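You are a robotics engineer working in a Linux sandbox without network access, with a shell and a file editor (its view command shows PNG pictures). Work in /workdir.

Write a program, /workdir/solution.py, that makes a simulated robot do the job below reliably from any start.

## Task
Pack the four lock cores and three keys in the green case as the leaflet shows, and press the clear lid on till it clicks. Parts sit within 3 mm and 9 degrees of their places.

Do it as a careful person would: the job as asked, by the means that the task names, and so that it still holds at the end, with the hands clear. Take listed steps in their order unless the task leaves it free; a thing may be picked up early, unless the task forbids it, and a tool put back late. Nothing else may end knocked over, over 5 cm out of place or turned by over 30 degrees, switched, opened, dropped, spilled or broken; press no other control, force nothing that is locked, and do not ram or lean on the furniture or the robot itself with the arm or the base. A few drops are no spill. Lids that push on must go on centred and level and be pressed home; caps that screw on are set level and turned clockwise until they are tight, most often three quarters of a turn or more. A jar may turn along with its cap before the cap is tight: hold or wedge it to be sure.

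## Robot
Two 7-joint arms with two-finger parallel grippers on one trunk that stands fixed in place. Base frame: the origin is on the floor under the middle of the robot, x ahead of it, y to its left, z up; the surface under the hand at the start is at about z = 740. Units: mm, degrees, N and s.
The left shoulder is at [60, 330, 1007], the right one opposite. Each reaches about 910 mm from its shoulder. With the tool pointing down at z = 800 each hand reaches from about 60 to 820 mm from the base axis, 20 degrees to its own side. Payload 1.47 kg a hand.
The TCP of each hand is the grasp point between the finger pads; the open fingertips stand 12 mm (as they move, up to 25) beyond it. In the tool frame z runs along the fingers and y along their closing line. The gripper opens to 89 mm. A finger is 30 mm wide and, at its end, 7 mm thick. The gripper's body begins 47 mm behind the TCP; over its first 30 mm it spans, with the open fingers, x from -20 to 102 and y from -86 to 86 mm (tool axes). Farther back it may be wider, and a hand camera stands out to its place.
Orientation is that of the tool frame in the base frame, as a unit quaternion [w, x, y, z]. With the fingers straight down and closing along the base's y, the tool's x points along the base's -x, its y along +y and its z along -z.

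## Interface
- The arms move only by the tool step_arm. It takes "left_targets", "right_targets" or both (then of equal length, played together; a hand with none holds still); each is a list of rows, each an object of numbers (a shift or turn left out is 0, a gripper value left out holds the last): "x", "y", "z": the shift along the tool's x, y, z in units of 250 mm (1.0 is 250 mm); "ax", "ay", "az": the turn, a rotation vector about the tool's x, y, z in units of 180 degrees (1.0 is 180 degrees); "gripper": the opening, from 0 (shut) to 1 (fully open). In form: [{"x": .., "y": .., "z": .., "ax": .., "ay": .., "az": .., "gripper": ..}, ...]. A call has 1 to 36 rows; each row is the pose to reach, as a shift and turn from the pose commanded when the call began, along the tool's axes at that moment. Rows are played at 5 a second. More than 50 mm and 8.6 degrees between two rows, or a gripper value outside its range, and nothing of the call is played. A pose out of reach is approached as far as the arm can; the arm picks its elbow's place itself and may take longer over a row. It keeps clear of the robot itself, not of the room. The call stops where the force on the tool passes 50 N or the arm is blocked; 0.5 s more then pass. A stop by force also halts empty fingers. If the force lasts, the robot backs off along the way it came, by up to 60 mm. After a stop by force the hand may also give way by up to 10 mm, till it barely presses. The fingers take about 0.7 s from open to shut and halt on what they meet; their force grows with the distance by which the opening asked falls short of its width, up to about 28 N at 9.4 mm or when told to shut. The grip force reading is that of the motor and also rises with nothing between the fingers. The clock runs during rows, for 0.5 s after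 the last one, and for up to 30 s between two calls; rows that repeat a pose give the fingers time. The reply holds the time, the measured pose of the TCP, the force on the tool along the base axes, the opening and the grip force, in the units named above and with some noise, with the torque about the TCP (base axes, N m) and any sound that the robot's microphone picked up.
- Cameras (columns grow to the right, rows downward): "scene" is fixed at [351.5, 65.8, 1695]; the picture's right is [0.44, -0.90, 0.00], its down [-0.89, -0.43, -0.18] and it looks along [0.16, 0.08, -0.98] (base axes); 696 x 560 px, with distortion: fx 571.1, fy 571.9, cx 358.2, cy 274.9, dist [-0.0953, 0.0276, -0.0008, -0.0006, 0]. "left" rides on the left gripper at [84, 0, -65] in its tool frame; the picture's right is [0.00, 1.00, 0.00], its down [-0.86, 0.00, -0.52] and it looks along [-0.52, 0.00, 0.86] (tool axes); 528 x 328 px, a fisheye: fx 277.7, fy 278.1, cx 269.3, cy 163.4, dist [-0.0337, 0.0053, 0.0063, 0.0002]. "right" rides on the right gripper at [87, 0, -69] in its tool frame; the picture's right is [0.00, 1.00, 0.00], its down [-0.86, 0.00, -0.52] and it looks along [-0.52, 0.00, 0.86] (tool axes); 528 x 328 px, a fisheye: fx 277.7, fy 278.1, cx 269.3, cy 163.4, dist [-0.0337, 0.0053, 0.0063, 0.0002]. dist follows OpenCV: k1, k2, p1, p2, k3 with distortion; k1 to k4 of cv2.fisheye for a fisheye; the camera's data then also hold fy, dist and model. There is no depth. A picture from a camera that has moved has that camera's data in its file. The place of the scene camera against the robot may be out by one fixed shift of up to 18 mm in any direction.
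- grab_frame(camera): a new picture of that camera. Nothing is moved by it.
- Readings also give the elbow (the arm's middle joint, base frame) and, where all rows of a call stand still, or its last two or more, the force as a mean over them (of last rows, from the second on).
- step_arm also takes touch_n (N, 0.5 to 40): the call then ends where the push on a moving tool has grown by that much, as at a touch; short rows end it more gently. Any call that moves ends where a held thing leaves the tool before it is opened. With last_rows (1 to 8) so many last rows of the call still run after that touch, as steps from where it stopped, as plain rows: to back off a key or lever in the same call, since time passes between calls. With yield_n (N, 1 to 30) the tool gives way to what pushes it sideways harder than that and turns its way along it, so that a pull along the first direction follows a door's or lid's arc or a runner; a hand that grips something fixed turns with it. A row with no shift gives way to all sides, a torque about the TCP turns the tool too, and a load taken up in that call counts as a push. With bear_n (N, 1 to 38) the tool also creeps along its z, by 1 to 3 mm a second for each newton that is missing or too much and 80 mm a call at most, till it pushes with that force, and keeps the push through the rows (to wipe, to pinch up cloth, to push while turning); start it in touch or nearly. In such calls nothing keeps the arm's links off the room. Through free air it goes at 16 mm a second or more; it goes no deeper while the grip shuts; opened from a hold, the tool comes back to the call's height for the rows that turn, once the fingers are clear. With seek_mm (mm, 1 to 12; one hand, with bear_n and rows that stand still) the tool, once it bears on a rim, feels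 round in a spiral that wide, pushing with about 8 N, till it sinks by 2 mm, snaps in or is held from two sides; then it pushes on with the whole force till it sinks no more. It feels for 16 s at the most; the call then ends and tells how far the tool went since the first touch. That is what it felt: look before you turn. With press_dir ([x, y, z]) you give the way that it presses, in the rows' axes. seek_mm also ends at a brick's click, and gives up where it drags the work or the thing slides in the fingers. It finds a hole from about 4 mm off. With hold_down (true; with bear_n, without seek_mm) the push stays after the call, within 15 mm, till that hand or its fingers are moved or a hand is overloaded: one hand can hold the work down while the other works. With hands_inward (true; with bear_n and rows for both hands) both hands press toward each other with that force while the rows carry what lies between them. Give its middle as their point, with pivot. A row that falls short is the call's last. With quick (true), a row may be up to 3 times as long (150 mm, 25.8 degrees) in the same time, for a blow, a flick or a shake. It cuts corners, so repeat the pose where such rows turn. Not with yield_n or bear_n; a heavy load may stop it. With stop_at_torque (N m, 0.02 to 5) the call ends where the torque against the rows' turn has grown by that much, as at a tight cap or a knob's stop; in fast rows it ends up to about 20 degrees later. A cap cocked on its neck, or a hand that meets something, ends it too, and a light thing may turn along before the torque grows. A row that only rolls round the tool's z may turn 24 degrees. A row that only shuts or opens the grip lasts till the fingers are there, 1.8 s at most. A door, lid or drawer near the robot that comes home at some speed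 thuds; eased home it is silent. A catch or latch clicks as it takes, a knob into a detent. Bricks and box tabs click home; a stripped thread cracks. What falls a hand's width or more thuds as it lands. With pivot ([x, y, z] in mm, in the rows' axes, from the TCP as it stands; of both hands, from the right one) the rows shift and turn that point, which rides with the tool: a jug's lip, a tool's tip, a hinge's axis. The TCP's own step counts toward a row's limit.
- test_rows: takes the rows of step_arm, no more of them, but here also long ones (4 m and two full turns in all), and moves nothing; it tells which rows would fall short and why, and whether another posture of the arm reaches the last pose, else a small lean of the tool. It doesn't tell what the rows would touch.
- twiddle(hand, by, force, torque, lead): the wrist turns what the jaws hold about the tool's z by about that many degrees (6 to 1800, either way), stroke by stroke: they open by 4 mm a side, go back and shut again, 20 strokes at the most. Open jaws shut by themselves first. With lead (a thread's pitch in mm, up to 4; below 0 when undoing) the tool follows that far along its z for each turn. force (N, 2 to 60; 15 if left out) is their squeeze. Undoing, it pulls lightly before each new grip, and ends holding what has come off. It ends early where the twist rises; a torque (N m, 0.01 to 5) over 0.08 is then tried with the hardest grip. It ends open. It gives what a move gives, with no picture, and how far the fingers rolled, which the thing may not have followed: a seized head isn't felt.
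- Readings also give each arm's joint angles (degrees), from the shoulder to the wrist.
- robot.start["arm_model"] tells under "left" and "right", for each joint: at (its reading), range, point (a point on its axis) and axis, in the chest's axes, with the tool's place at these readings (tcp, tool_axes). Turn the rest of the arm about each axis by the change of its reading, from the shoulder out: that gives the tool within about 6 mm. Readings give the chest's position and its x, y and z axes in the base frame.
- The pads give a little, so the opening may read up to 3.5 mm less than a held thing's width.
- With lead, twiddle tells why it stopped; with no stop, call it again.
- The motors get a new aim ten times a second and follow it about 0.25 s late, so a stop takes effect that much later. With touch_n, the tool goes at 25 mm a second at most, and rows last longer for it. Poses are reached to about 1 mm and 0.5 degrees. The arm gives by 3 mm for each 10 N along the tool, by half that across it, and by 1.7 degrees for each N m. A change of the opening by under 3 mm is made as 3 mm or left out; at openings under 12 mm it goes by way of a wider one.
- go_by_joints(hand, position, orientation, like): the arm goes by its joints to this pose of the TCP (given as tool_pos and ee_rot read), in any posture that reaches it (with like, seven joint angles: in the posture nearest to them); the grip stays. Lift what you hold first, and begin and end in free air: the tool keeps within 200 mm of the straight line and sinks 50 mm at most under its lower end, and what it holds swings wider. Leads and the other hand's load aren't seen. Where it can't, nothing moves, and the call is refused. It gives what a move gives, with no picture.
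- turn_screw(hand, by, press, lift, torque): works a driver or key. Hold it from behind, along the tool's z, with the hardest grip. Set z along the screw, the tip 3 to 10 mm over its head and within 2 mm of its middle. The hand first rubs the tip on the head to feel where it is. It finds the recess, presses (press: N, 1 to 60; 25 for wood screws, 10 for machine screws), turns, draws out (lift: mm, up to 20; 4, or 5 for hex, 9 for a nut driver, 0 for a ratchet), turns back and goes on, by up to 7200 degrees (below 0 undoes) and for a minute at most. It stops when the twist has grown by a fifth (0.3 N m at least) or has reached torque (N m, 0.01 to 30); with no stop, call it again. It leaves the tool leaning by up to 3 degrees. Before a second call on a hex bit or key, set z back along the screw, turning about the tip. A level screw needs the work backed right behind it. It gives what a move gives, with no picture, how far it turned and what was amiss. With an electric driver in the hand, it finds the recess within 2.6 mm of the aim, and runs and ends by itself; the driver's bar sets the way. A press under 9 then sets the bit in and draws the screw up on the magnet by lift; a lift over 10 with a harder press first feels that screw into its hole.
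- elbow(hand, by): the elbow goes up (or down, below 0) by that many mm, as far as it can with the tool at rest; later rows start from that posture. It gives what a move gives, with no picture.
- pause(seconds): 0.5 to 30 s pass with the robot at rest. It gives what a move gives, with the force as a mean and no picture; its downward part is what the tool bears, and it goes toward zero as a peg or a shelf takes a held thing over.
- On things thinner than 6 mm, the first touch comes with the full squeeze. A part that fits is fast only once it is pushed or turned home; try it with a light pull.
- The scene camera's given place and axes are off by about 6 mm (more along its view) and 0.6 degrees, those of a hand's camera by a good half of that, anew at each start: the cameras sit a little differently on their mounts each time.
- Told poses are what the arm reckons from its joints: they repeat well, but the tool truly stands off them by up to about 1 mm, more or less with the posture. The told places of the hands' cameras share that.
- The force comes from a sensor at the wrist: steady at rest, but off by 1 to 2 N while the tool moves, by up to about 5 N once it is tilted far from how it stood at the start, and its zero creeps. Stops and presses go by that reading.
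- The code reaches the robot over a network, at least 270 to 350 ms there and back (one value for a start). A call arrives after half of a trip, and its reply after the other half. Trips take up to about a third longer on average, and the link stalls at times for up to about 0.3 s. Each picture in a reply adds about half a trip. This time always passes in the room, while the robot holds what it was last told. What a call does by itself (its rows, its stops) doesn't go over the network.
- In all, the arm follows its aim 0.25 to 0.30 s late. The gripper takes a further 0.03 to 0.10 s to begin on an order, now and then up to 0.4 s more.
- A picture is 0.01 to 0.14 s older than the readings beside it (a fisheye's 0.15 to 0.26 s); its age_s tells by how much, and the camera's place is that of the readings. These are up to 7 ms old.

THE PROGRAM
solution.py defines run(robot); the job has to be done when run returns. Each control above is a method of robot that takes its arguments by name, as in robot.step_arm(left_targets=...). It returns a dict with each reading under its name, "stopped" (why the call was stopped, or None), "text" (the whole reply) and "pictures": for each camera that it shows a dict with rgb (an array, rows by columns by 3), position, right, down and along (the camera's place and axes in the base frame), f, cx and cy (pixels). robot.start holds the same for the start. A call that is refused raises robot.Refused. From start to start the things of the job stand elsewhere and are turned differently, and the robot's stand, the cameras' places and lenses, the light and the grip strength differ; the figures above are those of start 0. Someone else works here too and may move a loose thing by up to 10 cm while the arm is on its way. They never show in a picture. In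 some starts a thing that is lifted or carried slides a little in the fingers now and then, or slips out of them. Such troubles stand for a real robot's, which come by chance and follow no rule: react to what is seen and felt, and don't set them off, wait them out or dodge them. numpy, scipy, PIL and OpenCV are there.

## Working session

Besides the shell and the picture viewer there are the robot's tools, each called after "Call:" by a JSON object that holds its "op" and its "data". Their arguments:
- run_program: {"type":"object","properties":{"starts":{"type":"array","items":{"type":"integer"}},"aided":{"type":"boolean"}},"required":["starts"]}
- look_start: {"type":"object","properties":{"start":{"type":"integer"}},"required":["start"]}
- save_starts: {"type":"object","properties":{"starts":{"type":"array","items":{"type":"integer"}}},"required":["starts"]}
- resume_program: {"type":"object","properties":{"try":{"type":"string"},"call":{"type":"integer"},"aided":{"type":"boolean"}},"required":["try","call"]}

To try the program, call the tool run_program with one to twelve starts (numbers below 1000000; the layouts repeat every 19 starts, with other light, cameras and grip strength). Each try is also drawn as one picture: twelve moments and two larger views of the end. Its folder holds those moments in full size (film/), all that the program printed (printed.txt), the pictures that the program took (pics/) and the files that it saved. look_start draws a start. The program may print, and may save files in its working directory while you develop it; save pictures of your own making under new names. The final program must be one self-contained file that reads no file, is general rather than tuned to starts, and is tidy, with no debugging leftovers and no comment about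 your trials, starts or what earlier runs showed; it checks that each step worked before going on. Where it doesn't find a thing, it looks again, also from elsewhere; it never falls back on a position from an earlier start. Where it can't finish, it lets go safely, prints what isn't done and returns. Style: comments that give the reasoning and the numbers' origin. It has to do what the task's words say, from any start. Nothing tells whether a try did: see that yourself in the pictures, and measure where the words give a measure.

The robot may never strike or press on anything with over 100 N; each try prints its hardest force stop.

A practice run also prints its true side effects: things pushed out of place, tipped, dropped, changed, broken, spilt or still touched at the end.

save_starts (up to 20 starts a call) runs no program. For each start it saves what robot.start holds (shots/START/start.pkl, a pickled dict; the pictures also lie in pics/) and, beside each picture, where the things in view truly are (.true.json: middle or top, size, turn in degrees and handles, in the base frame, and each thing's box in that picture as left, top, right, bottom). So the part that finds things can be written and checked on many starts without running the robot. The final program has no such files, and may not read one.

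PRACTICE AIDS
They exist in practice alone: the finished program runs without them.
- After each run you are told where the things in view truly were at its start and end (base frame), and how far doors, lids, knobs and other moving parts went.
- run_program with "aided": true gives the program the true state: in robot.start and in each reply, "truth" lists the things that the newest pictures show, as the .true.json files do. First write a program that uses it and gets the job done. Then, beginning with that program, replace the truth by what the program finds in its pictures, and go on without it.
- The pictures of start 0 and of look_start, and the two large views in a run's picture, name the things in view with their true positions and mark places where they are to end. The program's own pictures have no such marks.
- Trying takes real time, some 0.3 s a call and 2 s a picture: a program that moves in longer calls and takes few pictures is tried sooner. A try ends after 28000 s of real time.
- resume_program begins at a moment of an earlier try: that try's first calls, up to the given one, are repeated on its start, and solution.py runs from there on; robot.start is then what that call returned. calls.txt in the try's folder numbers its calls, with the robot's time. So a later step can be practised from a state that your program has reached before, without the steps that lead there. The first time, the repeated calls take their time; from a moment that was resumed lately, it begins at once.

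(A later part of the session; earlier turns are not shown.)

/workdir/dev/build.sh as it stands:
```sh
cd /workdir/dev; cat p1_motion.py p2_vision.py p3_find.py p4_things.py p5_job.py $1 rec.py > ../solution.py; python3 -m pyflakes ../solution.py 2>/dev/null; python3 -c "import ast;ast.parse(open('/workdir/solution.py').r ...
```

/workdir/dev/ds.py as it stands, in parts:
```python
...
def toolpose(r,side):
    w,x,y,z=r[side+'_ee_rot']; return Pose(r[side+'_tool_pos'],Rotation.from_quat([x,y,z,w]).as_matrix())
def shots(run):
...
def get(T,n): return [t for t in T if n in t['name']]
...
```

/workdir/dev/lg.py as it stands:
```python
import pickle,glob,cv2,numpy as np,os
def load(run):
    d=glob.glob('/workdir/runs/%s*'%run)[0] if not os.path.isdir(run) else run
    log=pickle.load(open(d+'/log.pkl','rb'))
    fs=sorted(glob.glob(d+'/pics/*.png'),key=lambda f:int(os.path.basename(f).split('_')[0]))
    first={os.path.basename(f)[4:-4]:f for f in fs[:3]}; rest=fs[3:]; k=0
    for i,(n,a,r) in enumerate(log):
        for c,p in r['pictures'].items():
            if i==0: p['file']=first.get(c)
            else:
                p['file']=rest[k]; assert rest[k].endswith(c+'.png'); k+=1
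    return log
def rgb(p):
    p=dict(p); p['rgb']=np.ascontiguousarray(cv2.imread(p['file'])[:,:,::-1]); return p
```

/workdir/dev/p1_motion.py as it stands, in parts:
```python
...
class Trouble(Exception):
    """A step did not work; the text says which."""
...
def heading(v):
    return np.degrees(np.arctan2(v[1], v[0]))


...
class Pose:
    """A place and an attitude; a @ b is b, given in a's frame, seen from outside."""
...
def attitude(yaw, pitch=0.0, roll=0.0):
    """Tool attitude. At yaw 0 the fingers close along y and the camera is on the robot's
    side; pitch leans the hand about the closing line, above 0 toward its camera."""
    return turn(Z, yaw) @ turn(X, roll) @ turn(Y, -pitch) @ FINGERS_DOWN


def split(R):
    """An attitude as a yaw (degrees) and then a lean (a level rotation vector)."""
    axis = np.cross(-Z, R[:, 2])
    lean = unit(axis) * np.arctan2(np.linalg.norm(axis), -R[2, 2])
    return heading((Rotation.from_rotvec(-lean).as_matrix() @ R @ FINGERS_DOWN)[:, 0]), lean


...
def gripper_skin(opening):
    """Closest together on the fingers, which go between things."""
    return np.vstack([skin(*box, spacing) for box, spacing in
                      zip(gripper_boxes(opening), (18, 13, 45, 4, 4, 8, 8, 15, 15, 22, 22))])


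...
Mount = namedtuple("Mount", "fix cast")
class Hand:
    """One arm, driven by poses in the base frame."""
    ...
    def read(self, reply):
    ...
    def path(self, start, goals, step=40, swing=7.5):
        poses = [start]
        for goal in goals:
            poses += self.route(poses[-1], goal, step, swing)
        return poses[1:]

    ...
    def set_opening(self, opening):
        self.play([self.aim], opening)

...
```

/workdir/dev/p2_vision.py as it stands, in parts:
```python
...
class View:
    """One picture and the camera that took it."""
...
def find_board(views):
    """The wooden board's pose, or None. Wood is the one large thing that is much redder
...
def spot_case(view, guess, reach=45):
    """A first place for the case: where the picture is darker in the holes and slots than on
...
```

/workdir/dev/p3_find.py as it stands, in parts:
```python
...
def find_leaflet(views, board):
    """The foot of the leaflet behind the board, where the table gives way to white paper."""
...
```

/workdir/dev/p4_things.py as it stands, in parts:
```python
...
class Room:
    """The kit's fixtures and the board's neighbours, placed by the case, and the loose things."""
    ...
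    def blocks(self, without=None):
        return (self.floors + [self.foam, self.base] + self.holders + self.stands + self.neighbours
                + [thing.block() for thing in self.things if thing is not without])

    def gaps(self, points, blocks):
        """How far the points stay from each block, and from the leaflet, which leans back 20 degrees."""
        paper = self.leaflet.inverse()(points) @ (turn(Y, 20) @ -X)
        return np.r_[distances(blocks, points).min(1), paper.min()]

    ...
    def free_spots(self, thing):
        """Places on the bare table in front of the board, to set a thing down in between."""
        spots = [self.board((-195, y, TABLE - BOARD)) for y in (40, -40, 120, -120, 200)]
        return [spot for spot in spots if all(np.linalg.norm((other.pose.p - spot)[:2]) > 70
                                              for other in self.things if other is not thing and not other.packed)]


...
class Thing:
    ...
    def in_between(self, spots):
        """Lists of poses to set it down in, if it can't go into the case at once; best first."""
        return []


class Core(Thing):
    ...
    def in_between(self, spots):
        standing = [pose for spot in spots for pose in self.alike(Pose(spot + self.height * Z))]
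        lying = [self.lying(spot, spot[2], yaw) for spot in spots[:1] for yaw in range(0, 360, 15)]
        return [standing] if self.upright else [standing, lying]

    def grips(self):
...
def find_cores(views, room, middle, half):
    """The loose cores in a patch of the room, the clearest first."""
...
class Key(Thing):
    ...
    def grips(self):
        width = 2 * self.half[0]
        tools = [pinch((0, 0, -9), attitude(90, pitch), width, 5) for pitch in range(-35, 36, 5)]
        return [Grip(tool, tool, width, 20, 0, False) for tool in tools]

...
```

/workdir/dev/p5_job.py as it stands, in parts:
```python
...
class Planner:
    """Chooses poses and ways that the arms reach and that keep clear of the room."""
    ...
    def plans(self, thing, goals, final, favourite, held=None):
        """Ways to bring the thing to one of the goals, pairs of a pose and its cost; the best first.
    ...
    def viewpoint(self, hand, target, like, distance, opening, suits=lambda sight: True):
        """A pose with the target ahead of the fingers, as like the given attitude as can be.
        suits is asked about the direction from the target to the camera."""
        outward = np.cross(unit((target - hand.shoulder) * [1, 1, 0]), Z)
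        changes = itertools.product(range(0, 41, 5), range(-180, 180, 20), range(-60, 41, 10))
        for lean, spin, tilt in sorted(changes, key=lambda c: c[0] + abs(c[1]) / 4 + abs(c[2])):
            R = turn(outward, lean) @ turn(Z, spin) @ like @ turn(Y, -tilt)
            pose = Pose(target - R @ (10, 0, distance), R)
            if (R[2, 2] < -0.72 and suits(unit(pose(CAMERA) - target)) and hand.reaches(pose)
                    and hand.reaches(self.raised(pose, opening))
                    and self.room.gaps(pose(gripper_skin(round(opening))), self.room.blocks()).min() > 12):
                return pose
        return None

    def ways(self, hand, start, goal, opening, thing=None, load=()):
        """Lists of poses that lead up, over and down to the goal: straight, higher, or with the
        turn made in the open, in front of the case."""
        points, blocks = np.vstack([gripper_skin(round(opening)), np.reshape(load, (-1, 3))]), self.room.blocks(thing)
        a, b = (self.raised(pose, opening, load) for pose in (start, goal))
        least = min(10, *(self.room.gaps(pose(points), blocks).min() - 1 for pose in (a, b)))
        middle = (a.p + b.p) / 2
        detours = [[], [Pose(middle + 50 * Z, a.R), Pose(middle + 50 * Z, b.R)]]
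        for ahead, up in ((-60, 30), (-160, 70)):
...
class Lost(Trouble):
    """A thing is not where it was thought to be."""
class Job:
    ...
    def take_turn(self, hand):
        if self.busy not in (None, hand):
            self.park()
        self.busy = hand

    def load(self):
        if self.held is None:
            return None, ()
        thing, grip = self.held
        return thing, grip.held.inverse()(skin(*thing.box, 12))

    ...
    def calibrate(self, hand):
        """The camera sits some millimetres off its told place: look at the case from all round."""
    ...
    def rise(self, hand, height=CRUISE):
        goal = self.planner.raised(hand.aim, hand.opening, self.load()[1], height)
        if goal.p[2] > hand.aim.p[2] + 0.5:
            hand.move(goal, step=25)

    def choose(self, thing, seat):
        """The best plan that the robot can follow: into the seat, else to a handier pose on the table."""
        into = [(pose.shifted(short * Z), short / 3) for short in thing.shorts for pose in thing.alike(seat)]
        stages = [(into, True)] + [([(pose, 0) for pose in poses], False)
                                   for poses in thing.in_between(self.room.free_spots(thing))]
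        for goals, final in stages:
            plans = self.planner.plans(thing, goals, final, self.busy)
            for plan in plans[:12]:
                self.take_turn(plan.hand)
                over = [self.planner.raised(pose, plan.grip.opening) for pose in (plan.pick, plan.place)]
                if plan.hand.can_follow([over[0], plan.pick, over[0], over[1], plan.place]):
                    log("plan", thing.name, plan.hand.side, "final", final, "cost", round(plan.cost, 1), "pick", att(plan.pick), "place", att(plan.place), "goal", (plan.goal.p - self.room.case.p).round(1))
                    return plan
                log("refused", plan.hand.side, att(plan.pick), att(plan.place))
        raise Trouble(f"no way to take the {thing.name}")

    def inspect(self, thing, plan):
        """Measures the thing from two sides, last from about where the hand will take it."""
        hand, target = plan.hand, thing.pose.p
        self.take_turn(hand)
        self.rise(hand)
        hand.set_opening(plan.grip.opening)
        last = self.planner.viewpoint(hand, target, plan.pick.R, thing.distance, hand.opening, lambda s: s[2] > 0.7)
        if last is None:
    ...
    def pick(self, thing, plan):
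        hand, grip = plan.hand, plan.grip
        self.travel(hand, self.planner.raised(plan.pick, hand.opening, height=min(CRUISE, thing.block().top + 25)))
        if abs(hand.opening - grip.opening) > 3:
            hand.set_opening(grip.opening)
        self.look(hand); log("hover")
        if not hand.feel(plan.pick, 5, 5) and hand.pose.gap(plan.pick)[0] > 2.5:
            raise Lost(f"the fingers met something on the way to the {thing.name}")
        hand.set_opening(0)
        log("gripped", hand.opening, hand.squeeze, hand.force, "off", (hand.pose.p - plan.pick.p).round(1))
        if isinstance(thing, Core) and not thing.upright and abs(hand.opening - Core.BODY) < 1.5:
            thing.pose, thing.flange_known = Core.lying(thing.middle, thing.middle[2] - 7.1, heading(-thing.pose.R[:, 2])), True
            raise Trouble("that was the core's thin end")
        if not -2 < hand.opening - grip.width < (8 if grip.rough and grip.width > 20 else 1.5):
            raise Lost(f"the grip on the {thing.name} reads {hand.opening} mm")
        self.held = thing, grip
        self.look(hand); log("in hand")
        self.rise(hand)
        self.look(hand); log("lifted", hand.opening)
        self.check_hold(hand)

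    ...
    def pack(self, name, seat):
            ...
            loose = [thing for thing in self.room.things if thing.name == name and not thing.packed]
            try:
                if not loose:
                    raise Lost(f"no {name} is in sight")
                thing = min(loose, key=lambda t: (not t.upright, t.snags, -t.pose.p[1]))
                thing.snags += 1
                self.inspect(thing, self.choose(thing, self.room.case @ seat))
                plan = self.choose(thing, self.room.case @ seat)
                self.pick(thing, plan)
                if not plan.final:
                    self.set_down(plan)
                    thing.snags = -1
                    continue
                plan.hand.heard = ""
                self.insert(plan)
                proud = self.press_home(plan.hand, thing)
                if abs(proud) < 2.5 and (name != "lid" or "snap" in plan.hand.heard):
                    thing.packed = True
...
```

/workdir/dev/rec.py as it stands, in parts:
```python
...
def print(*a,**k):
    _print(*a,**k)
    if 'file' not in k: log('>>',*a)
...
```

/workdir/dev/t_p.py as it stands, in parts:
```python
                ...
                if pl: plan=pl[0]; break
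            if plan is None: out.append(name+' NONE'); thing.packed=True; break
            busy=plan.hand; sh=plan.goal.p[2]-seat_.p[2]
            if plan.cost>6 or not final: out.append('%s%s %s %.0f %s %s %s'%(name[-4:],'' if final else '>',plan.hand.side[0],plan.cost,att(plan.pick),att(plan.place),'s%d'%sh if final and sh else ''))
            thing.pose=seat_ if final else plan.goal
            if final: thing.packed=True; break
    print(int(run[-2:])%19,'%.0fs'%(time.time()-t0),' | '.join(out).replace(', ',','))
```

```bash
cd /workdir/dev; grep stock ../runs/013_start4[02]/log.txt | cut -c1-250; cat > rp.py <<'E'
# helpers to rebuild views and room from a logged run of the full program
from ds import *
def att(p):
    y,l=split(p.R); return (int(round(y)),int(round(np.degrees(np.linalg.norm(l)))),int(round(np.degrees(np.arcsin(-p.R[2,0])))))
def log(*a): print(*a)
class Run:
    def __init__(s,name):
        s.L=L=lg.load(name); s.shots=[]; last=L[0][2]
        for i,(n,a,r) in enumerate(L):
            if n!='grab_frame':
                if 'left_tool_pos' in r: last=r
                continue
            c=a['camera']
            if c!='scene': s.shots.append(dict(i=i,tag=r['tag'],cam=c,pic=r['pictures'][c],truth=r.get('truth'),tool=toolpose(last,c),opening=last[c+'_gripper_width']))
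        class R: start=L[0][2]
        s.hands={k:Hand(R,k) for k in('left','right')}
        f='/workdir/dev/cache_%s.pkl'%name.split('/')[-1]
        if __import__('os').path.exists(f): cal=pickle.load(open(f,'rb'))
        else:
            cal={}; board=find_board([View(lg.rgb([r for n,a,r in L if n=='grab_frame'][0]['pictures']['scene']))]); g=board@Pose((-50,0,27))
            for k in('right','left'):
                sh=[x for x in s.shots if x['cam']==k and 'calibrate' in x['tag']][:5]; g=spot_case(view(sh[0]),g,60)
                m,g=calibrate([view(x) for x in sh[1:]],g); cal[k]=(m.fix.p,m.fix.R,m.cast,g.p,g.R)
            pickle.dump(cal,open(f,'wb'))
        for k,v in cal.items(): s.hands[k].mount=Mount(Pose(*v[:2]),v[2]); s.hands[k].case=Pose(*v[3:])
        s.room=Room(s.hands['left'].case)
    def view(s,x):
        if isinstance(x,int): x=[y for y in s.shots if y['i']==x][0]
        v=view(x,s.hands[x['cam']].mount); v.shot=x; return v
    def views(s,a,b,tag=None): return [s.view(x) for x in s.shots if a<=x['i']<=b and (tag is None or tag in x['tag'])]
E
cat > t_1.py <<'E'
from rp import *
for n in ('013_start40','013_start42'):
    r=Run(n); V=r.views(0,90,'sweep'); room=r.room; room.leaflet=find_leaflet(V,room.board)
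    cs=find_cores(V,room,room.board((-70,0,0)),(230,375))[:4]; c=[c for c in cs if not c.upright][0]
    print(c.middle,heading(c.pose.R[:,2]),room.board.p)
    room.things=[c]; P=Planner(room,list(r.hands.values()))
    for ps in c.in_between(room.free_spots(c)): print(len(ps),len(P.plans(c,[(p,0) for p in ps],False,None)))
    for g in c.grips()[:12]:
        p=c.pose@g.tool; print(att(p),room.gaps(p(gripper_skin(round(g.opening))),room.blocks()).round(1)[[0,1,-2]])
E
python3 t_1.py
```

```text
../runs/013_start40/log.txt:[77|109] stock [('lid', [715, 63, 772], 1), ('core', [488, -169, 747], 0), ('core', [518, -94, 762], 1), ('core', [533, -19, 762], 1), ('core', [692, 187, 754], 1)]
../runs/013_start42/log.txt:[77|107] stock [('lid', [670, 148, 772], 1), ('core', [439, -140, 747], 0), ('core', [448, 5, 754], 1), ('core', [488, 170, 762], 1), ('core', [580, 179, 762], 1)]
[ 488.17014069 -168.955045    747.1       ] 0.0 [639.17012071 -80.50794242 749.        ]
120 0
24 0
(0, 25, -25) [3.4 1.3 5.5]
(0, 12, -12) [ 3.1 -5.1  5.5]
(0, 0, 0) [ 3.6 -5.4  5.5]
(0, 12, 12) [ 3.1 -0.4  5.5]
(0, 18, 18) [3.2 0.  5.5]
(0, 25, 25) [3.4 0.8 5.5]
(180, 25, -25) [3.4 0.8 5.5]
(180, 12, -12) [ 3.1 -0.4  5.5]
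(180, 0, 0) [ 3.6 -5.4  5.5]
(180, 12, 12) [ 3.1 -5.1  5.5]
(180, 18, 18) [ 3.2 -0.9  5.5]
(180, 25, 25) [3.4 1.3 5.5]
[ 438.78442068 -140.30209639  747.1       ] 14.999999999999998 [589.78220974 -28.74574499 749.        ]
120 0
24 0
(15, 25, -25) [ 3.4 -1.7  5.5]
(15, 12, -12) [ 3.1 -5.9  5.5]
(15, 0, 0) [ 3.6 -5.4  5.5]
(15, 12, 12) [ 3.1 -1.2  5.5]
(15, 18, 18) [ 3.2 -0.9  5.5]
(15, 25, 25) [ 3.4 -0.2  5.5]
(-165, 25, -25) [ 3.4 -0.2  5.5]
(-165, 12, -12) [ 3.1 -1.2  5.5]
(-165, 0, 0) [ 3.6 -5.4  5.5]
(-165, 12, 12) [ 3.1 -5.9  5.5]
(-165, 18, 18) [ 3.2 -3.4  5.5]
(-165, 25, 25) [ 3.4 -1.7  5.5]
```

```bash
cd /workdir/dev; python3 - <<'E'
s=open('p5_job.py').read()
s=s.replace('''        raise Trouble(f"no way to take the {thing.name}")

    def inspect(self, thing, plan):
        """Measures the thing from two sides, last from about where the hand will take it."""
        hand, target = plan.hand, thing.pose.p
        self.take_turn(hand)
        self.rise(hand)
        hand.set_opening(plan.grip.opening)
        last = self.planner.viewpoint(hand, target, plan.pick.R, thing.distance,''','''        return None

    def inspect(self, thing, plan):
        """Measures the thing from two sides, last from about where the hand will take it."""
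        target = thing.pose.p
        hand = plan.hand if plan else min(self.hands, key=lambda h: np.linalg.norm(target - h.shoulder))
        self.take_turn(hand)
        self.rise(hand)
        hand.set_opening(plan.grip.opening if plan else 40)
        last = self.planner.viewpoint(hand, target, plan.pick.R if plan else attitude(90 * hand.sign), thing.distance,''')
s=s.replace('''                self.pick(thing, plan)
''','''                if plan is None:
                    raise Lost(f"no way to take the {thing.name}")
                self.pick(thing, plan)
                if isinstance(thing, Lid) and plan.grip.rough:
                    grip = plan.grip._replace(held=plan.grip.tool) if plan.hand.opening > 63 else plan.grip
                    self.held = thing, grip
                    goals = [(pose, 0) for pose in thing.in_between(self.room.free_spots(thing))[0]]
                    plan = self.planner.plans(thing, goals, False, plan.hand, (plan.hand, grip))[0]
''')
s=s.replace("(8 if grip.rough","(12 if grip.rough")
open('p5_job.py','w').write(s)
E
sh build.sh
```

```text
(no output)
```

Call:
{"op": "run_program", "data": {"starts": [38,40,41,42,43,45,46,47,48,49,50,51], "aided": true}}

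```text
start 38: the program ran to its end; ended at 490 s after 384 calls; force stops 0; side effects: none; picture: runs/014_start38/film.png
truly, at the start (base frame, mm): matched core middle [477.0, 283.0, 762.0], turned 47.0 degrees; matched core middle [467.0, 228.0, 762.0], turned 121.0 degrees; matched core middle [551.0, 319.0, 747.0], turned -3.0 degrees; matched core middle [483.0, 90.0, 762.0], turned -57.0 degrees; black-headed key middle [514.0, -40.0, 773.0], turned -90.0 degrees; black-headed key middle [514.0, -95.0, 773.0], turned -90.0 degrees; fitting key middle [574.0, -67.0, 773.0], turned -90.0 degrees; case lid middle [643.0, 25.0, 772.0], turned -89.0 degrees; core case middle [540.0, 70.0, 762.0], turned -90.0 degrees; core set kit board middle [590.0, 70.0, 751.0], turned -90.0 degrees; green crew t-shirt middle [594.0, 609.0, 797.0], its own corners (two of the hem, then the upper outer ends) [[502.0, 645.0, 746.0], [541.0, 615.0, 745.0], [486.0, 520.0, 754.0], [505.0, 580.0, 745.0]], the middle of its top edge [632.0, 604.0, 841.0], 11% lying open
truly, at the end (base frame, mm): matched core middle [528.0, 112.0, 774.0], turned 29.0 degrees; matched core middle [529.0, 84.0, 774.0], turned 103.0 degrees; matched core middle [393.0, 109.0, 753.0], turned -69.0 degrees; matched core middle [529.0, 56.0, 774.0], turned -146.0 degrees; black-headed key middle [514.0, -40.0, 773.0], turned -90.0 degrees; black-headed key middle [514.0, -95.0, 773.0], turned -90.0 degrees; fitting key middle [574.0, -67.0, 773.0], turned -90.0 degrees; case lid middle [643.0, 25.0, 772.0], turned -89.0 degrees; folded green t-shirt middle [624.0, -444.0, 769.0], turned -89.0 degrees; folded green t-shirt middle [641.0, -439.0, 749.0], turned -91.0 degrees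; green crew t-shirt middle [594.0, 609.0, 797.0], its own corners (two of the hem, then the upper outer ends) [[502.0, 645.0, 746.0], [541.0, 615.0, 745.0], [486.0, 520.0, 754.0], [505.0, 580.0, 745.0]], the middle of its top edge [632.0, 604.0, 841.0], 11% lying open; shirt basket middle [590.0, 610.0, 762.0], turned 90.0 degrees; core case middle [540.0, 70.0, 762.0], turned -90.0 degrees; core set kit board middle [590.0, 70.0, 751.0], turned -90.0 degrees
no way to take the lock core; trying again
no way to take the lock core; trying again
no clear way for the right arm; trying again
no clear way for the right arm; trying again
no clear way for the right arm; trying again
no clear way for the right arm; trying again
no clear way for the right arm; trying again
no clear way for the right arm; trying again
no clear way for the right arm; trying again
no clear way for the right arm; trying again
no clear way for the right arm; trying again
Stopped: gave up on a lock core. Not done: lock core, black key, black key, brass key, lid.

start 40: the program ran to its end; ended at 568 s after 428 calls; force stops 0; side effects: none; picture: runs/014_start40/film.png
truly, at the start (base frame, mm): matched core middle [532.0, -19.0, 762.0], turned -50.0 degrees; matched core middle [489.0, -168.0, 747.0], turned -95.0 degrees; matched core middle [693.0, 187.0, 753.0], turned 120.0 degrees; matched core middle [518.0, -94.0, 762.0], turned -39.0 degrees; black-headed key middle [564.0, -190.0, 773.0], turned -90.0 degrees; black-headed key middle [564.0, -245.0, 773.0], turned -90.0 degrees; fitting key middle [624.0, -217.0, 773.0], turned -90.0 degrees; case lid middle [716.0, 64.0, 772.0], turned -82.0 degrees; core case middle [590.0, -80.0, 762.0], turned -90.0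 degrees; core set kit board middle [640.0, -80.0, 751.0], turned -90.0 degrees; green crew t-shirt middle [644.0, 459.0, 797.0], its own corners (two of the hem, then the upper outer ends) [[552.0, 495.0, 746.0], [591.0, 465.0, 745.0], [536.0, 370.0, 754.0], [555.0, 430.0, 745.0]], the middle of its top edge [682.0, 454.0, 841.0], 11% lying open
truly, at the end (base frame, mm): matched core middle [576.0, -65.0, 774.0], turned -146.0 degrees; matched core middle [576.0, -122.0, 774.0], turned -146.0 degrees; matched core middle [576.0, -38.0, 774.0], turned 89.0 degrees; matched core middle [576.0, -94.0, 774.0], turned -33.0 degrees; black-headed key middle [603.0, -42.0, 779.0], turned -90.0 degrees; black-headed key middle [603.0, -80.0, 779.0], turned -90.0 degrees; fitting key middle [604.0, -118.0, 779.0], turned -90.0 degrees; case lid middle [715.0, 64.0, 772.0], turned -83.0 degrees; core case middle [588.0, -80.0, 762.0], turned -90.0 degrees; core set kit board middle [639.0, -80.0, 751.0], turned -90.0 degrees; green crew t-shirt middle [644.0, 459.0, 797.0], its own corners (two of the hem, then the upper outer ends) [[552.0, 495.0, 746.0], [591.0, 465.0, 745.0], [536.0, 370.0, 754.0], [555.0, 430.0, 745.0]], the middle of its top edge [682.0, 454.0, 841.0], 11% lying open; shirt basket middle [640.0, 460.0, 762.0], turned 90.0 degrees; core set leaflet middle [901.0, -74.0, 873.0], turned -91.0 degrees
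no clear way for the right arm; trying again
no clear way for the right arm; trying again
no clear way for the right arm; trying again
no clear way for the right arm; trying again
no clear way for the right arm; trying again
no clear way for the right arm; trying again
no clear way for the right arm; trying again
no clear way for the right arm; trying again
no clear way for the right arm; trying again
no clear way for the right arm; trying again
no clear way for the right arm; trying again
no clear way for the right arm; trying again
Stopped: gave up on a lid. Not done: lid.
The hand could not be cleared: no clear way for the right arm.

start 41: the program ran to its end; ended at 548 s after 417 calls; force stops 0; side effects: none; picture: runs/014_start41/film.png
truly, at the start (base frame, mm): matched core middle [478.0, 217.0, 753.0], turned -21.0 degrees; matched core middle [522.0, -233.0, 762.0], turned -48.0 degrees; matched core middle [527.0, 228.0, 753.0], turned -33.0 degrees; matched core middle [469.0, -28.0, 762.0], turned 42.0 degrees; black-headed key middle [514.0, -140.0, 773.0], turned -90.0 degrees; black-headed key middle [514.0, -195.0, 773.0], turned -90.0 degrees; fitting key middle [574.0, -167.0, 773.0], turned -90.0 degrees; case lid middle [617.0, -12.0, 772.0], turned 95.0 degrees; core case middle [540.0, -30.0, 762.0], turned -90.0 degrees; core set kit board middle [590.0, -30.0, 751.0], turned -90.0 degrees; green crew t-shirt middle [594.0, 509.0, 797.0], its own corners (two of the hem, then the upper outer ends) [[502.0, 545.0, 746.0], [541.0, 515.0, 745.0], [486.0, 420.0, 754.0], [505.0, 480.0, 745.0]], the middle of its top edge [632.0, 504.0, 841.0], 11% lying open
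truly, at the end (base frame, mm): matched core middle [528.0, -16.0, 774.0], turned -34.0 degrees; matched core middle [528.0, -72.0, 774.0], turned -57.0 degrees; matched core middle [529.0, 13.0, 774.0], turned -51.0 degrees; matched core middle [528.0, -44.0, 774.0], turned 40.0 degrees; black-headed key middle [554.0, 9.0, 779.0], turned -90.0 degrees; black-headed key middle [556.0, -30.0, 779.0], turned -90.0 degrees; fitting key middle [554.0, -68.0, 779.0], turned -90.0 degrees; case lid middle [617.0, -12.0, 772.0], turned 95.0 degrees; core case middle [540.0, -30.0, 762.0], turned -90.0 degrees; core set kit board middle [590.0, -30.0, 751.0], turned -90.0 degrees; green crew t-shirt middle [594.0, 509.0, 797.0], its own corners (two of the hem, then the upper outer ends) [[502.0, 545.0, 746.0], [541.0, 515.0, 745.0], [486.0, 420.0, 754.0], [505.0, 480.0, 745.0]], the middle of its top edge [632.0, 504.0, 841.0], 11% lying open; shirt basket middle [590.0, 510.0, 762.0], turned 90.0 degrees; core set leaflet middle [847.0, 85.0, 873.0], turned -92.0 degrees
no clear way for the right arm; trying again
no clear way for the right arm; trying again
no clear way for the right arm; trying again
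no clear way for the right arm; trying again
no clear way for the right arm; trying again
no clear way for the right arm; trying again
no clear way for the right arm; trying again
no clear way for the right arm; trying again
no clear way for the right arm; trying again
no clear way for the right arm; trying again
no clear way for the right arm; trying again
no clear way for the right arm; trying again
Stopped: gave up on a lid. Not done: lid.
The hand could not be cleared: no clear way for the right arm.

start 42: the program ran to its end; ended at 581 s after 401 calls; force stops 0; side effects: none; picture: runs/014_start42/film.png
truly, at the start (base frame, mm): matched core middle [488.0, 169.0, 762.0], turned -79.0 degrees; matched core middle [581.0, 177.0, 762.0], turned -165.0 degrees; matched core middle [447.0, 6.0, 753.0], turned -153.0 degrees; matched core middle [437.0, -136.0, 747.0], turned -3.0 degrees; black-headed key middle [514.0, -140.0, 773.0], turned -90.0 degrees; black-headed key middle [514.0, -195.0, 773.0], turned -90.0 degrees; fitting key middle [574.0, -167.0, 773.0], turned -90.0 degrees; case lid middle [673.0, 146.0, 772.0], turned -60.0 degrees; core case middle [540.0, -30.0, 762.0], turned -90.0 degrees; core set kit board middle [590.0, -30.0, 751.0], turned -90.0 degrees
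truly, at the end (base frame, mm): matched core middle [528.0, -16.0, 774.0], turned -123.0 degrees; matched core middle [528.0, 12.0, 774.0], turned -180.0 degrees; matched core middle [528.0, -44.0, 774.0], turned -147.0 degrees; matched core middle [498.0, -31.0, 756.0], turned -27.0 degrees; black-headed key middle [514.0, -140.0, 773.0], turned -90.0 degrees; black-headed key middle [514.0, -195.0, 773.0], turned -90.0 degrees; fitting key middle [574.0, -167.0, 773.0], turned -90.0 degrees; case lid middle [673.0, 146.0, 772.0], turned -60.0 degrees; green crew t-shirt middle [594.0, 509.0, 797.0], its own corners (two of the hem, then the upper outer ends) [[502.0, 545.0, 746.0], [541.0, 515.0, 745.0], [486.0, 420.0, 754.0], [505.0, 480.0, 745.0]], the middle of its top edge [632.0, 504.0, 841.0], 11% lying open; folded green t-shirt middle [624.0, -544.0, 769.0], turned -89.0 degrees; shirt basket middle [590.0, 510.0, 762.0], turned 90.0 degrees; folded green t-shirt middle [641.0, -539.0, 749.0], turned -91.0 degrees
the right arm was stopped on its way (stopped in row 6 (right hand): the held thing left the tool; the commanded pose is now the measured one); trying again
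the lock core is not where it was; trying again
no way to take the lock core; trying again
no way to take the lock core; trying again
no way to take the lock core; trying again
Stopped: gave up on a lock core. Not done: lock core, black key, black key, brass key, lid.

start 43: the program ran to its end; ended at 267 s after 204 calls; force stops 0; side effects: none; picture: runs/014_start43/film.png
truly, at the start (base frame, mm): matched core middle [622.0, 155.0, 762.0], turned -34.0 degrees; matched core middle [615.0, -85.0, 762.0], turned -122.0 degrees; matched core middle [651.0, 240.0, 753.0], turned -142.0 degrees; matched core middle [619.0, 115.0, 762.0], turned 117.0 degrees; black-headed key middle [664.0, -140.0, 773.0], turned -90.0 degrees; black-headed key middle [664.0, -195.0, 773.0], turned -90.0 degrees; fitting key middle [724.0, -167.0, 773.0], turned -90.0 degrees; case lid middle [824.0, 117.0, 772.0], turned 73.0 degrees; core case middle [690.0, -30.0, 762.0], turned -90.0 degrees; folded green t-shirt middle [774.0, -544.0, 769.0], turned -89.0 degrees
truly, at the end (base frame, mm): matched core middle [678.0, -16.0, 774.0], turned -52.0 degrees; matched core middle [615.0, -85.0, 762.0], turned -122.0 degrees; matched core middle [677.0, 12.0, 774.0], turned -155.0 degrees; matched core middle [619.0, 115.0, 762.0], turned 117.0 degrees; black-headed key middle [664.0, -140.0, 773.0], turned -90.0 degrees; black-headed key middle [664.0, -195.0, 773.0], turned -90.0 degrees; fitting key middle [724.0, -167.0, 773.0], turned -90.0 degrees; case lid middle [824.0, 117.0, 772.0], turned 73.0 degrees; core case middle [690.0, -30.0, 762.0], turned -90.0 degrees; core set kit board middle [740.0, -30.0, 751.0], turned -90.0 degrees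; folded green t-shirt middle [774.0, -544.0, 769.0], turned -89.0 degrees; core set leaflet middle [995.0, -61.0, 873.0], turned -92.0 degrees; folded green t-shirt middle [791.0, -539.0, 749.0], turned -91.0 degrees
no clear way for the left arm; trying again
no clear way for the left arm; trying again
no clear way for the left arm; trying again
no clear way for the left arm; trying again
no clear way for the left arm; trying again
no clear way for the left arm; trying again
no clear way for the left arm; trying again
no clear way for the left arm; trying again
no clear way for the left arm; trying again
no clear way for the left arm; trying again
no clear way for the left arm; trying again
no clear way for the left arm; trying again
Stopped: gave up on a lock core. Not done: lock core, lock core, black key, black key, brass key, lid.
The hand could not be cleared: no clear way for the left arm.

start 45: the program ran to its end; ended at 42 s after 29 calls; force stops 0; side effects: none; picture: runs/014_start45/film.png
truly, at the start (base frame, mm): matched core middle [615.0, 172.0, 753.0], turned -180.0 degrees; matched core middle [465.0, 77.0, 762.0], turned 102.0 degrees; matched core middle [446.0, 32.0, 747.0], turned 116.0 degrees; matched core middle [536.0, 49.0, 762.0], turned -66.0 degrees; black-headed key middle [514.0, -190.0, 773.0], turned -90.0 degrees; black-headed key middle [514.0, -245.0, 773.0], turned -90.0 degrees; fitting key middle [574.0, -217.0, 773.0], turned -90.0 degrees; case lid middle [636.0, -228.0, 772.0], turned 97.0 degrees; core case middle [540.0, -80.0, 762.0], turned -90.0 degrees; core set kit board middle [590.0, -80.0, 751.0], turned -90.0 degrees; green crew t-shirt middle [594.0, 459.0, 797.0], its own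 corners (two of the hem, then the upper outer ends) [[502.0, 495.0, 746.0], [541.0, 465.0, 745.0], [486.0, 370.0, 754.0], [505.0, 430.0, 745.0]], the middle of its top edge [632.0, 454.0, 841.0], 11% lying open
truly, at the end (base frame, mm): matched core middle [615.0, 172.0, 753.0], turned -180.0 degrees; matched core middle [465.0, 77.0, 762.0], turned 102.0 degrees; matched core middle [446.0, 32.0, 747.0], turned 116.0 degrees; matched core middle [536.0, 49.0, 762.0], turned -66.0 degrees; black-headed key middle [514.0, -190.0, 773.0], turned -90.0 degrees; black-headed key middle [514.0, -245.0, 773.0], turned -90.0 degrees; fitting key middle [574.0, -217.0, 773.0], turned -90.0 degrees; case lid middle [636.0, -228.0, 772.0], turned 97.0 degrees; green crew t-shirt middle [594.0, 459.0, 797.0], its own corners (two of the hem, then the upper outer ends) [[502.0, 495.0, 746.0], [541.0, 465.0, 745.0], [486.0, 370.0, 754.0], [505.0, 430.0, 745.0]], the middle of its top edge [632.0, 454.0, 841.0], 11% lying open; shirt basket middle [590.0, 460.0, 762.0], turned 90.0 degrees; folded green t-shirt middle [624.0, -594.0, 769.0], turned -89.0 degrees; folded green t-shirt middle [641.0, -589.0, 749.0], turned -91.0 degrees; core case middle [540.0, -80.0, 762.0], turned -90.0 degrees; core set kit board middle [590.0, -80.0, 751.0], turned -90.0 degrees
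Stopped: no clear way for the right arm. Not done: lock core, lock core, lock core, lock core, black key, black key, brass key, lid.

start 46: the program ran to its end; ended at 670 s after 481 calls; force stops 0; side effects: none; picture: runs/014_start46/film.png
truly, at the start (base frame, mm): matched core middle [576.0, -212.0, 762.0], turned -138.0 degrees; matched core middle [786.0, 167.0, 753.0], turned 72.0 degrees; matched core middle [630.0, 174.0, 747.0], turned -165.0 degrees; matched core middle [595.0, 51.0, 762.0], turned 157.0 degrees; black-headed key middle [614.0, -190.0, 773.0], turned -90.0 degrees; black-headed key middle [614.0, -245.0, 773.0], turned -90.0 degrees; fitting key middle [674.0, -217.0, 773.0], turned -90.0 degrees; case lid middle [743.0, -9.0, 772.0], turned 85.0 degrees; core case middle [640.0, -80.0, 762.0], turned -90.0 degrees
truly, at the end (base frame, mm): matched core middle [629.0, -93.0, 774.0], turned -150.0 degrees; matched core middle [629.0, -37.0, 774.0], turned 56.0 degrees; matched core middle [629.0, -121.0, 774.0], turned -146.0 degrees; matched core middle [629.0, -65.0, 774.0], turned 146.0 degrees; black-headed key middle [655.0, -41.0, 779.0], turned -90.0 degrees; black-headed key middle [656.0, -79.0, 779.0], turned -90.0 degrees; fitting key middle [655.0, -117.0, 779.0], turned -90.0 degrees; case lid middle [641.0, -79.0, 785.0], turned 90.0 degrees; green crew t-shirt middle [694.0, 459.0, 797.0], its own corners (two of the hem, then the upper outer ends) [[602.0, 495.0, 746.0], [641.0, 465.0, 745.0], [586.0, 370.0, 754.0], [605.0, 430.0, 745.0]], the middle of its top edge [732.0, 454.0, 841.0], 11% lying open; shirt basket middle [690.0, 460.0, 762.0], turned 90.0 degrees; folded green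 t-shirt middle [724.0, -594.0, 769.0], turned -89.0 degrees; folded green t-shirt middle [741.0, -589.0, 749.0], turned -91.0 degrees; core case middle [641.0, -79.0, 762.0], turned -90.0 degrees
The cores and keys are packed and the lid has clicked.

start 47: the program ran to its end; ended at 563 s after 452 calls; force stops 0; side effects: none; picture: runs/014_start47/film.png
truly, at the start (base frame, mm): matched core middle [574.0, 129.0, 753.0], turned 172.0 degrees; matched core middle [642.0, -223.0, 762.0], turned 87.0 degrees; matched core middle [561.0, -5.0, 762.0], turned 15.0 degrees; matched core middle [606.0, 181.0, 753.0], turned 145.0 degrees; black-headed key middle [614.0, -240.0, 773.0], turned -90.0 degrees; black-headed key middle [614.0, -295.0, 773.0], turned -90.0 degrees; fitting key middle [674.0, -267.0, 773.0], turned -90.0 degrees; case lid middle [779.0, -106.0, 772.0], turned -108.0 degrees; core case middle [640.0, -130.0, 762.0], turned -90.0 degrees; core set kit board middle [690.0, -130.0, 751.0], turned -90.0 degrees
truly, at the end (base frame, mm): matched core middle [627.0, -116.0, 774.0], turned 157.0 degrees; matched core middle [627.0, -171.0, 774.0], turned 146.0 degrees; matched core middle [627.0, -144.0, 774.0], turned -1.0 degrees; matched core middle [628.0, -88.0, 774.0], turned 130.0 degrees; black-headed key middle [654.0, -92.0, 779.0], turned -90.0 degrees; black-headed key middle [655.0, -130.0, 779.0], turned -90.0 degrees; fitting key middle [655.0, -167.0, 779.0], turned -90.0 degrees; case lid middle [778.0, -106.0, 772.0], turned -109.0 degrees; green crew t-shirt middle [694.0, 409.0, 797.0], its own corners (two of the hem, then the upper outer ends) [[602.0, 445.0, 746.0], [641.0, 415.0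, 745.0], [587.0, 320.0, 754.0], [605.0, 380.0, 745.0]], the middle of its top edge [732.0, 404.0, 841.0], 11% lying open; shirt basket middle [690.0, 410.0, 762.0], turned 90.0 degrees; folded green t-shirt middle [724.0, -644.0, 769.0], turned -89.0 degrees; folded green t-shirt middle [741.0, -639.0, 749.0], turned -91.0 degrees; core case middle [639.0, -130.0, 762.0], turned -90.0 degrees; core set kit board middle [689.0, -130.0, 751.0], turned -90.0 degrees
no lock core is in sight; trying again
no clear way for the right arm; trying again
no clear way for the right arm; trying again
no clear way for the right arm; trying again
no clear way for the right arm; trying again
no clear way for the right arm; trying again
no clear way for the right arm; trying again
no clear way for the right arm; trying again
no clear way for the right arm; trying again
no clear way for the right arm; trying again
no clear way for the right arm; trying again
no clear way for the right arm; trying again
no clear way for the right arm; trying again
Stopped: gave up on a lid. Not done: lid.

start 48: the program ran to its end; ended at 577 s after 399 calls; force stops 0; side effects: none; picture: runs/014_start48/film.png
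truly, at the start (base frame, mm): matched core middle [738.0, 207.0, 753.0], turned 93.0 degrees; matched core middle [570.0, -228.0, 762.0], turned 32.0 degrees; matched core middle [583.0, -86.0, 762.0], turned 157.0 degrees; matched core middle [655.0, 178.0, 753.0], turned -3.0 degrees; black-headed key middle [614.0, -190.0, 773.0], turned -90.0 degrees; black-headed key middle [614.0, -245.0, 773.0], turned -90.0 degrees; fitting key middle [674.0, -217.0, 773.0], turned -90.0 degrees; case lid middle [748.0, -18.0, 772.0], turned 52.0 degrees; core case middle [640.0, -80.0, 762.0], turned -90.0 degrees; core set kit board middle [690.0, -80.0, 751.0], turned -90.0 degrees
truly, at the end (base frame, mm): matched core middle [628.0, -37.0, 774.0], turned 78.0 degrees; matched core middle [627.0, -122.0, 774.0], turned 56.0 degrees; matched core middle [628.0, -93.0, 774.0], turned 54.0 degrees; matched core middle [628.0, -66.0, 774.0], turned -14.0 degrees; black-headed key middle [653.0, -42.0, 779.0], turned -90.0 degrees; black-headed key middle [653.0, -80.0, 779.0], turned -90.0 degrees; fitting key middle [655.0, -118.0, 779.0], turned -90.0 degrees; case lid middle [639.0, -80.0, 785.0], turned 90.0 degrees; green crew t-shirt middle [694.0, 459.0, 797.0], its own corners (two of the hem, then the upper outer ends) [[602.0, 495.0, 746.0], [641.0, 465.0, 745.0], [586.0, 370.0, 754.0], [605.0, 430.0, 745.0]], the middle of its top edge [732.0, 454.0, 841.0], 11% lying open; shirt basket middle [690.0, 460.0, 762.0], turned 90.0 degrees; folded green t-shirt middle [724.0, -594.0, 769.0], turned -89.0 degrees; folded green t-shirt middle [741.0, -589.0, 749.0], turned -91.0 degrees; core case middle [639.0, -80.0, 762.0], turned -90.0 degrees
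The cores and keys are packed and the lid has clicked.

start 49: the program ran to its end; ended at 84 s after 69 calls; force stops 0; side effects: none; picture: runs/014_start49/film.png
truly, at the start (base frame, mm): matched core middle [528.0, 113.0, 762.0], turned -117.0 degrees; matched core middle [551.0, -284.0, 762.0], turned -168.0 degrees; matched core middle [519.0, 208.0, 753.0], turned -28.0 degrees; matched core middle [528.0, 26.0, 762.0], turned 95.0 degrees; black-headed key middle [564.0, -190.0, 773.0], turned -90.0 degrees; black-headed key middle [564.0, -245.0, 773.0], turned -90.0 degrees; fitting key middle [624.0, -217.0, 773.0], turned -90.0 degrees; case lid middle [731.0, 10.0, 772.0], turned 46.0 degrees; core case middle [590.0, -80.0, 762.0], turned -90.0 degrees; core set kit board middle [640.0, -80.0, 751.0], turned -90.0 degrees
truly, at the end (base frame, mm): matched core middle [528.0, 113.0, 762.0], turned -117.0 degrees; matched core middle [551.0, -284.0, 762.0], turned -168.0 degrees; matched core middle [519.0, 208.0, 753.0], turned -28.0 degrees; matched core middle [528.0, 26.0, 762.0], turned 95.0 degrees; black-headed key middle [564.0, -190.0, 773.0], turned -90.0 degrees; black-headed key middle [564.0, -245.0, 773.0], turned -90.0 degrees; fitting key middle [624.0, -217.0, 773.0], turned -90.0 degrees; case lid middle [731.0, 10.0, 772.0], turned 46.0 degrees; core case middle [590.0, -80.0, 762.0], turned -90.0 degrees; core set kit board middle [640.0, -80.0, 751.0], turned -90.0 degrees; folded green t-shirt middle [674.0, -594.0, 769.0], turned -89.0 degrees; folded green t-shirt middle [691.0, -589.0, 749.0], turned -91.0 degrees; core set leaflet middle [909.0, -80.0, 873.0], turned -90.0 degrees
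Stopped: no clear way for the left arm. Not done: lock core, lock core, lock core, lock core, black key, black key, brass key, lid.
The hand could not be cleared: no clear way for the left arm.

start 50: the program ran to its end; ended at 552 s after 427 calls; force stops 0; side effects: none; picture: runs/014_start50/film.png
truly, at the start (base frame, mm): matched core middle [492.0, 81.0, 762.0], turned 93.0 degrees; matched core middle [468.0, -123.0, 762.0], turned 123.0 degrees; matched core middle [549.0, 161.0, 762.0], turned 103.0 degrees; matched core middle [496.0, 235.0, 753.0], turned -146.0 degrees; black-headed key middle [514.0, -140.0, 773.0], turned -90.0 degrees; black-headed key middle [514.0, -195.0, 773.0], turned -90.0 degrees; fitting key middle [574.0, -167.0, 773.0], turned -90.0 degrees; case lid middle [689.0, 23.0, 772.0], turned 75.0 degrees; core case middle [540.0, -30.0, 762.0], turned -90.0 degrees; core set kit board middle [590.0, -30.0, 751.0], turned -90.0 degrees
truly, at the end (base frame, mm): matched core middle [528.0, -44.0, 774.0], turned 147.0 degrees; matched core middle [529.0, -72.0, 774.0], turned 124.0 degrees; matched core middle [528.0, -17.0, 774.0], turned 12.0 degrees; matched core middle [528.0, 11.0, 774.0], turned -161.0 degrees; black-headed key middle [554.0, 7.0, 779.0], turned -89.0 degrees; black-headed key middle [554.0, -30.0, 779.0], turned -90.0 degrees; fitting key middle [554.0, -69.0, 779.0], turned -90.0 degrees; case lid middle [689.0, 23.0, 772.0], turned 75.0 degrees; green crew t-shirt middle [594.0, 509.0, 797.0], its own corners (two of the hem, then the upper outer ends) [[502.0, 545.0, 746.0], [541.0, 515.0, 745.0], [486.0, 420.0, 754.0], [505.0, 480.0, 745.0]], the middle of its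 top edge [632.0, 504.0, 841.0], 11% lying open; folded green t-shirt middle [624.0, -544.0, 769.0], turned -89.0 degrees; shirt basket middle [590.0, 510.0, 762.0], turned 90.0 degrees; folded green t-shirt middle [641.0, -539.0, 749.0], turned -91.0 degrees
no clear way for the right arm; trying again
no clear way for the right arm; trying again
no clear way for the right arm; trying again
no clear way for the right arm; trying again
no clear way for the right arm; trying again
no clear way for the right arm; trying again
no clear way for the right arm; trying again
no clear way for the right arm; trying again
no clear way for the right arm; trying again
no clear way for the right arm; trying again
no clear way for the right arm; trying again
no clear way for the right arm; trying again
Stopped: gave up on a lid. Not done: lid.

start 51: the program ran to its end; ended at 747 s after 539 calls; force stops 0; side effects: none; picture: runs/014_start51/film.png
truly, at the start (base frame, mm): matched core middle [600.0, 213.0, 753.0], turned -46.0 degrees; matched core middle [624.0, 126.0, 762.0], turned -43.0 degrees; matched core middle [616.0, 163.0, 762.0], turned 80.0 degrees; matched core middle [748.0, 271.0, 747.0], turned -175.0 degrees; black-headed key middle [664.0, -90.0, 773.0], turned -90.0 degrees; black-headed key middle [664.0, -145.0, 773.0], turned -90.0 degrees; fitting key middle [724.0, -117.0, 773.0], turned -90.0 degrees; case lid middle [824.0, 135.0, 772.0], turned 168.0 degrees; core case middle [690.0, 20.0, 762.0], turned -90.0 degrees; core set kit board middle [740.0, 20.0, 751.0], turned -90.0 degrees
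truly, at the end (base frame, mm): matched core middle [678.0, 63.0, 774.0], turned -58.0 degrees; matched core middle [679.0, 6.0, 774.0], turned -56.0 degrees; matched core middle [678.0, 34.0, 774.0], turned 57.0 degrees; matched core middle [679.0, -22.0, 774.0], turned 151.0 degrees; black-headed key middle [704.0, 58.0, 779.0], turned -90.0 degrees; black-headed key middle [705.0, 20.0, 779.0], turned -89.0 degrees; fitting key middle [704.0, -18.0, 779.0], turned -90.0 degrees; case lid middle [824.0, 135.0, 772.0], turned 168.0 degrees; green crew t-shirt middle [744.0, 559.0, 797.0], its own corners (two of the hem, then the upper outer ends) [[653.0, 595.0, 746.0], [692.0, 565.0, 745.0], [637.0, 470.0, 754.0], [655.0, 530.0, 745.0]], the middle of its top edge [782.0, 554.0, 841.0], 11% lying open; folded green t-shirt middle [774.0, -494.0, 769.0], turned -89.0 degrees; shirt basket middle [740.0, 560.0, 762.0], turned 90.0 degrees; folded green t-shirt middle [791.0, -489.0, 749.0], turned -91.0 degrees
the brass key is not in its seat (-3 mm); trying again
no way to take the brass key; trying again
no way to take the brass key; trying again
no way to take the brass key; trying again
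Stopped: gave up on a brass key. Not done: brass key, lid.
```

```bash
cd /workdir/dev; tail -qn1 ../runs/014*/log.txt | tr '\n' ' '; python3 - <<'E'
import pickle,re
for s in (38,40,41,43,45,47,49,50):
    d='/workdir/runs/014_start%d/'%s; L=pickle.load(open(d+'log.pkl','rb'))
    l=[x for x in open(d+'log.txt') if 'no clear way' in x][0]; i=int(l[1:].split('|')[0])
    print('==',s,i)
    j=max(k for k in range(i+1) if L[k][0]!='test_rows' and 'left_tool_pos' in L[k][2]); r=L[j][2]; side='left' if 'left arm' in l else 'right'
    print(j,L[j][0],r['tag'][:5],r[side+'_tool_pos'],r[side+'_ee_rot'],r[side+'_joint angles'])
    for k in range(max(j+1,i-1),i+1):
        if L[k][0]=='test_rows': print('  ',k,L[k][2]['tag'][1:3],re.sub(r'\s+',' ',L[k][2]['text'])[:260])
E
```

```text
[384|489] real 486 cpu 59 [428|546] real 549 cpu 34 [417|544] real 531 cpu 37 [401|580] real 503 cpu 64 [204|239] real 313 cpu 27 [29|41] real 40 cpu 3 [481|669] real 587 cpu 31 [452|563] real 543 cpu 42 [399|577] real 528 cpu 29 [69|78] real 80 cpu 7 [427|551] real 549 cpu 36 [539|746] real 613 cpu 45 == 38 326
321 pause ['rest', 'look', 'look', 'look_at', 'inspect'] [402.0, 111.7, 852.2] [0.002, -0.217, 0.976, 0.0] [25.0, 27.4, 31.1, 104.5, -17.6, 52.8, -141.1]
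   325 ['travel', 'inspect'] right hand would fall short: row 6, 7, 8, 9 (row 6: joint 7 at its end (1 is at the shoulder); short by 1.0 mm and 115.0 degrees; another posture of the arm reaches the last pose)
   326 ['travel', 'inspect'] right hand would fall short: row 6, 7, 8, 9 (row 6: joint 7 at its end (1 is at the shoulder); short by 0.0 mm and 100.0 degrees; another posture of the arm reaches the last pose)
== 40 380
376 step_arm ['play', 'move', 'rise', 'press_home', 'pack'] [601.9, -116.8, 849.7] [-0.001, -0.706, 0.708, 0.0] [18.9, 28.6, 3.1, 98.2, -1.9, 53.4, 112.9]
   379 ['travel', 'park'] right hand would fall short: row 6, 7 (row 6: joint 7 at its end (1 is at the shoulder); short by 0.0 mm and 72.0 degrees; another posture of the arm reaches the last pose)
   380 ['travel', 'park'] right hand would fall short: row 6, 7 (row 6: joint 7 at its end (1 is at the shoulder); short by 0.0 mm and 63.0 degrees; another posture of the arm reaches the last pose)
== 41 347
343 step_arm ['play', 'set_opening', 'inspect', 'pack', 'run'] [554.7, -66.9, 850.9] [-0.001, -0.706, 0.708, 0.0] [19.2, 24.8, 10.0, 104.3, -5.4, 51.5, 121.8]
   346 ['travel', 'look_at'] right hand would fall short: row 6, 7, 8 (row 6: joint 7 at its end (1 is at the shoulder); short by 0.0 mm and 43.0 degrees; another posture of the arm reaches the last pose)
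   347 ['travel', 'look_at'] right hand would fall short: row 6, 7, 8 (row 6: joint 7 at its end (1 is at the shoulder); short by 0.0 mm and 39.0 degrees; another posture of the arm reaches the last pose)
== 43 156
152 step_arm ['play', 'move', 'rise', 'press_home', 'pack'] [678.0, -26.4, 852.5] [0.063, 0.703, 0.706, -0.062] [31.0, 54.4, -7.1, 56.0, 16.2, 65.8, 111.2]
   155 ['travel', 'park'] left hand would fall short: row 6, 7 (row 6: joint 7 at its end (1 is at the shoulder); short by 0.0 mm and 82.0 degrees; another posture of the arm reaches the last pose)
   156 ['travel', 'park'] left hand would fall short: row 6, 7 (row 6: joint 7 at its end (1 is at the shoulder); short by 0.0 mm and 73.0 degrees; another posture of the arm reaches the last pose)
== 45 27
22 pause ['rest', 'look', 'look', 'look_at', 'calibrate'] [540.2, -69.9, 860.9] [0.001, 0.707, -0.707, 0.0] [39.7, 21.6, -12.5, 107.5, 5.8, 51.7, 114.5]
   26 ['travel', 'look_at'] right hand would fall short: row 6, 7 (row 6: joint 7 at its end (1 is at the shoulder); short by 0.0 mm and 71.0 degrees; another posture of the arm reaches the last pose)
   27 ['travel', 'look_at'] right hand would fall short: row 6, 7 (row 6: joint 7 at its end (1 is at the shoulder); short by 0.0 mm and 65.0 degrees; another posture of the arm reaches the last pose)
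== 47 384
380 step_arm ['play', 'set_opening', 'inspect', 'pack', 'run'] [653.3, -168.2, 850.5] [0.001, -0.705, 0.709, 0.0] [14.3, 34.5, 1.2, 88.5, -0.7, 56.9, 106.1]
   383 ['travel', 'look_at'] right hand would fall short: row 6, 7, 8 (row 6: joint 7 at its end (1 is at the shoulder); short by 0.0 mm and 37.0 degrees; another posture of the arm reaches the last pose)
   384 ['travel', 'look_at'] right hand would fall short: row 6, 7, 8 (row 6: joint 7 at its end (1 is at the shoulder); short by 2.0 mm and 33.0 degrees; another posture of the arm reaches the last pose)
== 49 65
60 pause ['rest', 'look', 'look', 'look_at', 'calibrate'] [594.7, -97.2, 861.4] [0.001, 0.706, 0.708, 0.001] [51.4, 52.8, -23.7, 58.9, 19.6, 71.7, 120.2]
   64 ['travel', 'look_at'] left hand would fall short: row 6, 7 (row 6: joint 7 at its end (1 is at the shoulder); short by 0.0 mm and 102.0 degrees; another posture of the arm reaches the last pose)
   65 ['travel', 'look_at'] left hand would fall short: row 6, 7 (row 6: joint 7 at its end (1 is at the shoulder); short by 0.0 mm and 95.0 degrees; another posture of the arm reaches the last pose)
== 50 348
344 step_arm ['play', 'set_opening', 'inspect', 'pack', 'run'] [553.9, -69.1, 850.8] [-0.002, 0.708, -0.706, -0.001] [35.2, 24.2, -8.3, 105.1, 4.6, 50.8, 114.5]
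   347 ['travel', 'look_at'] right hand would fall short: row 6, 7, 8 (row 6: joint 7 at its end (1 is at the shoulder); short by 0.0 mm and 44.0 degrees; another posture of the arm reaches the last pose)
   348 ['travel', 'look_at'] right hand would fall short: row 6, 7, 8 (row 6: joint 7 at its end (1 is at the shoulder); short by 0.0 mm and 43.0 degrees; another posture of the arm reaches the last pose)
```

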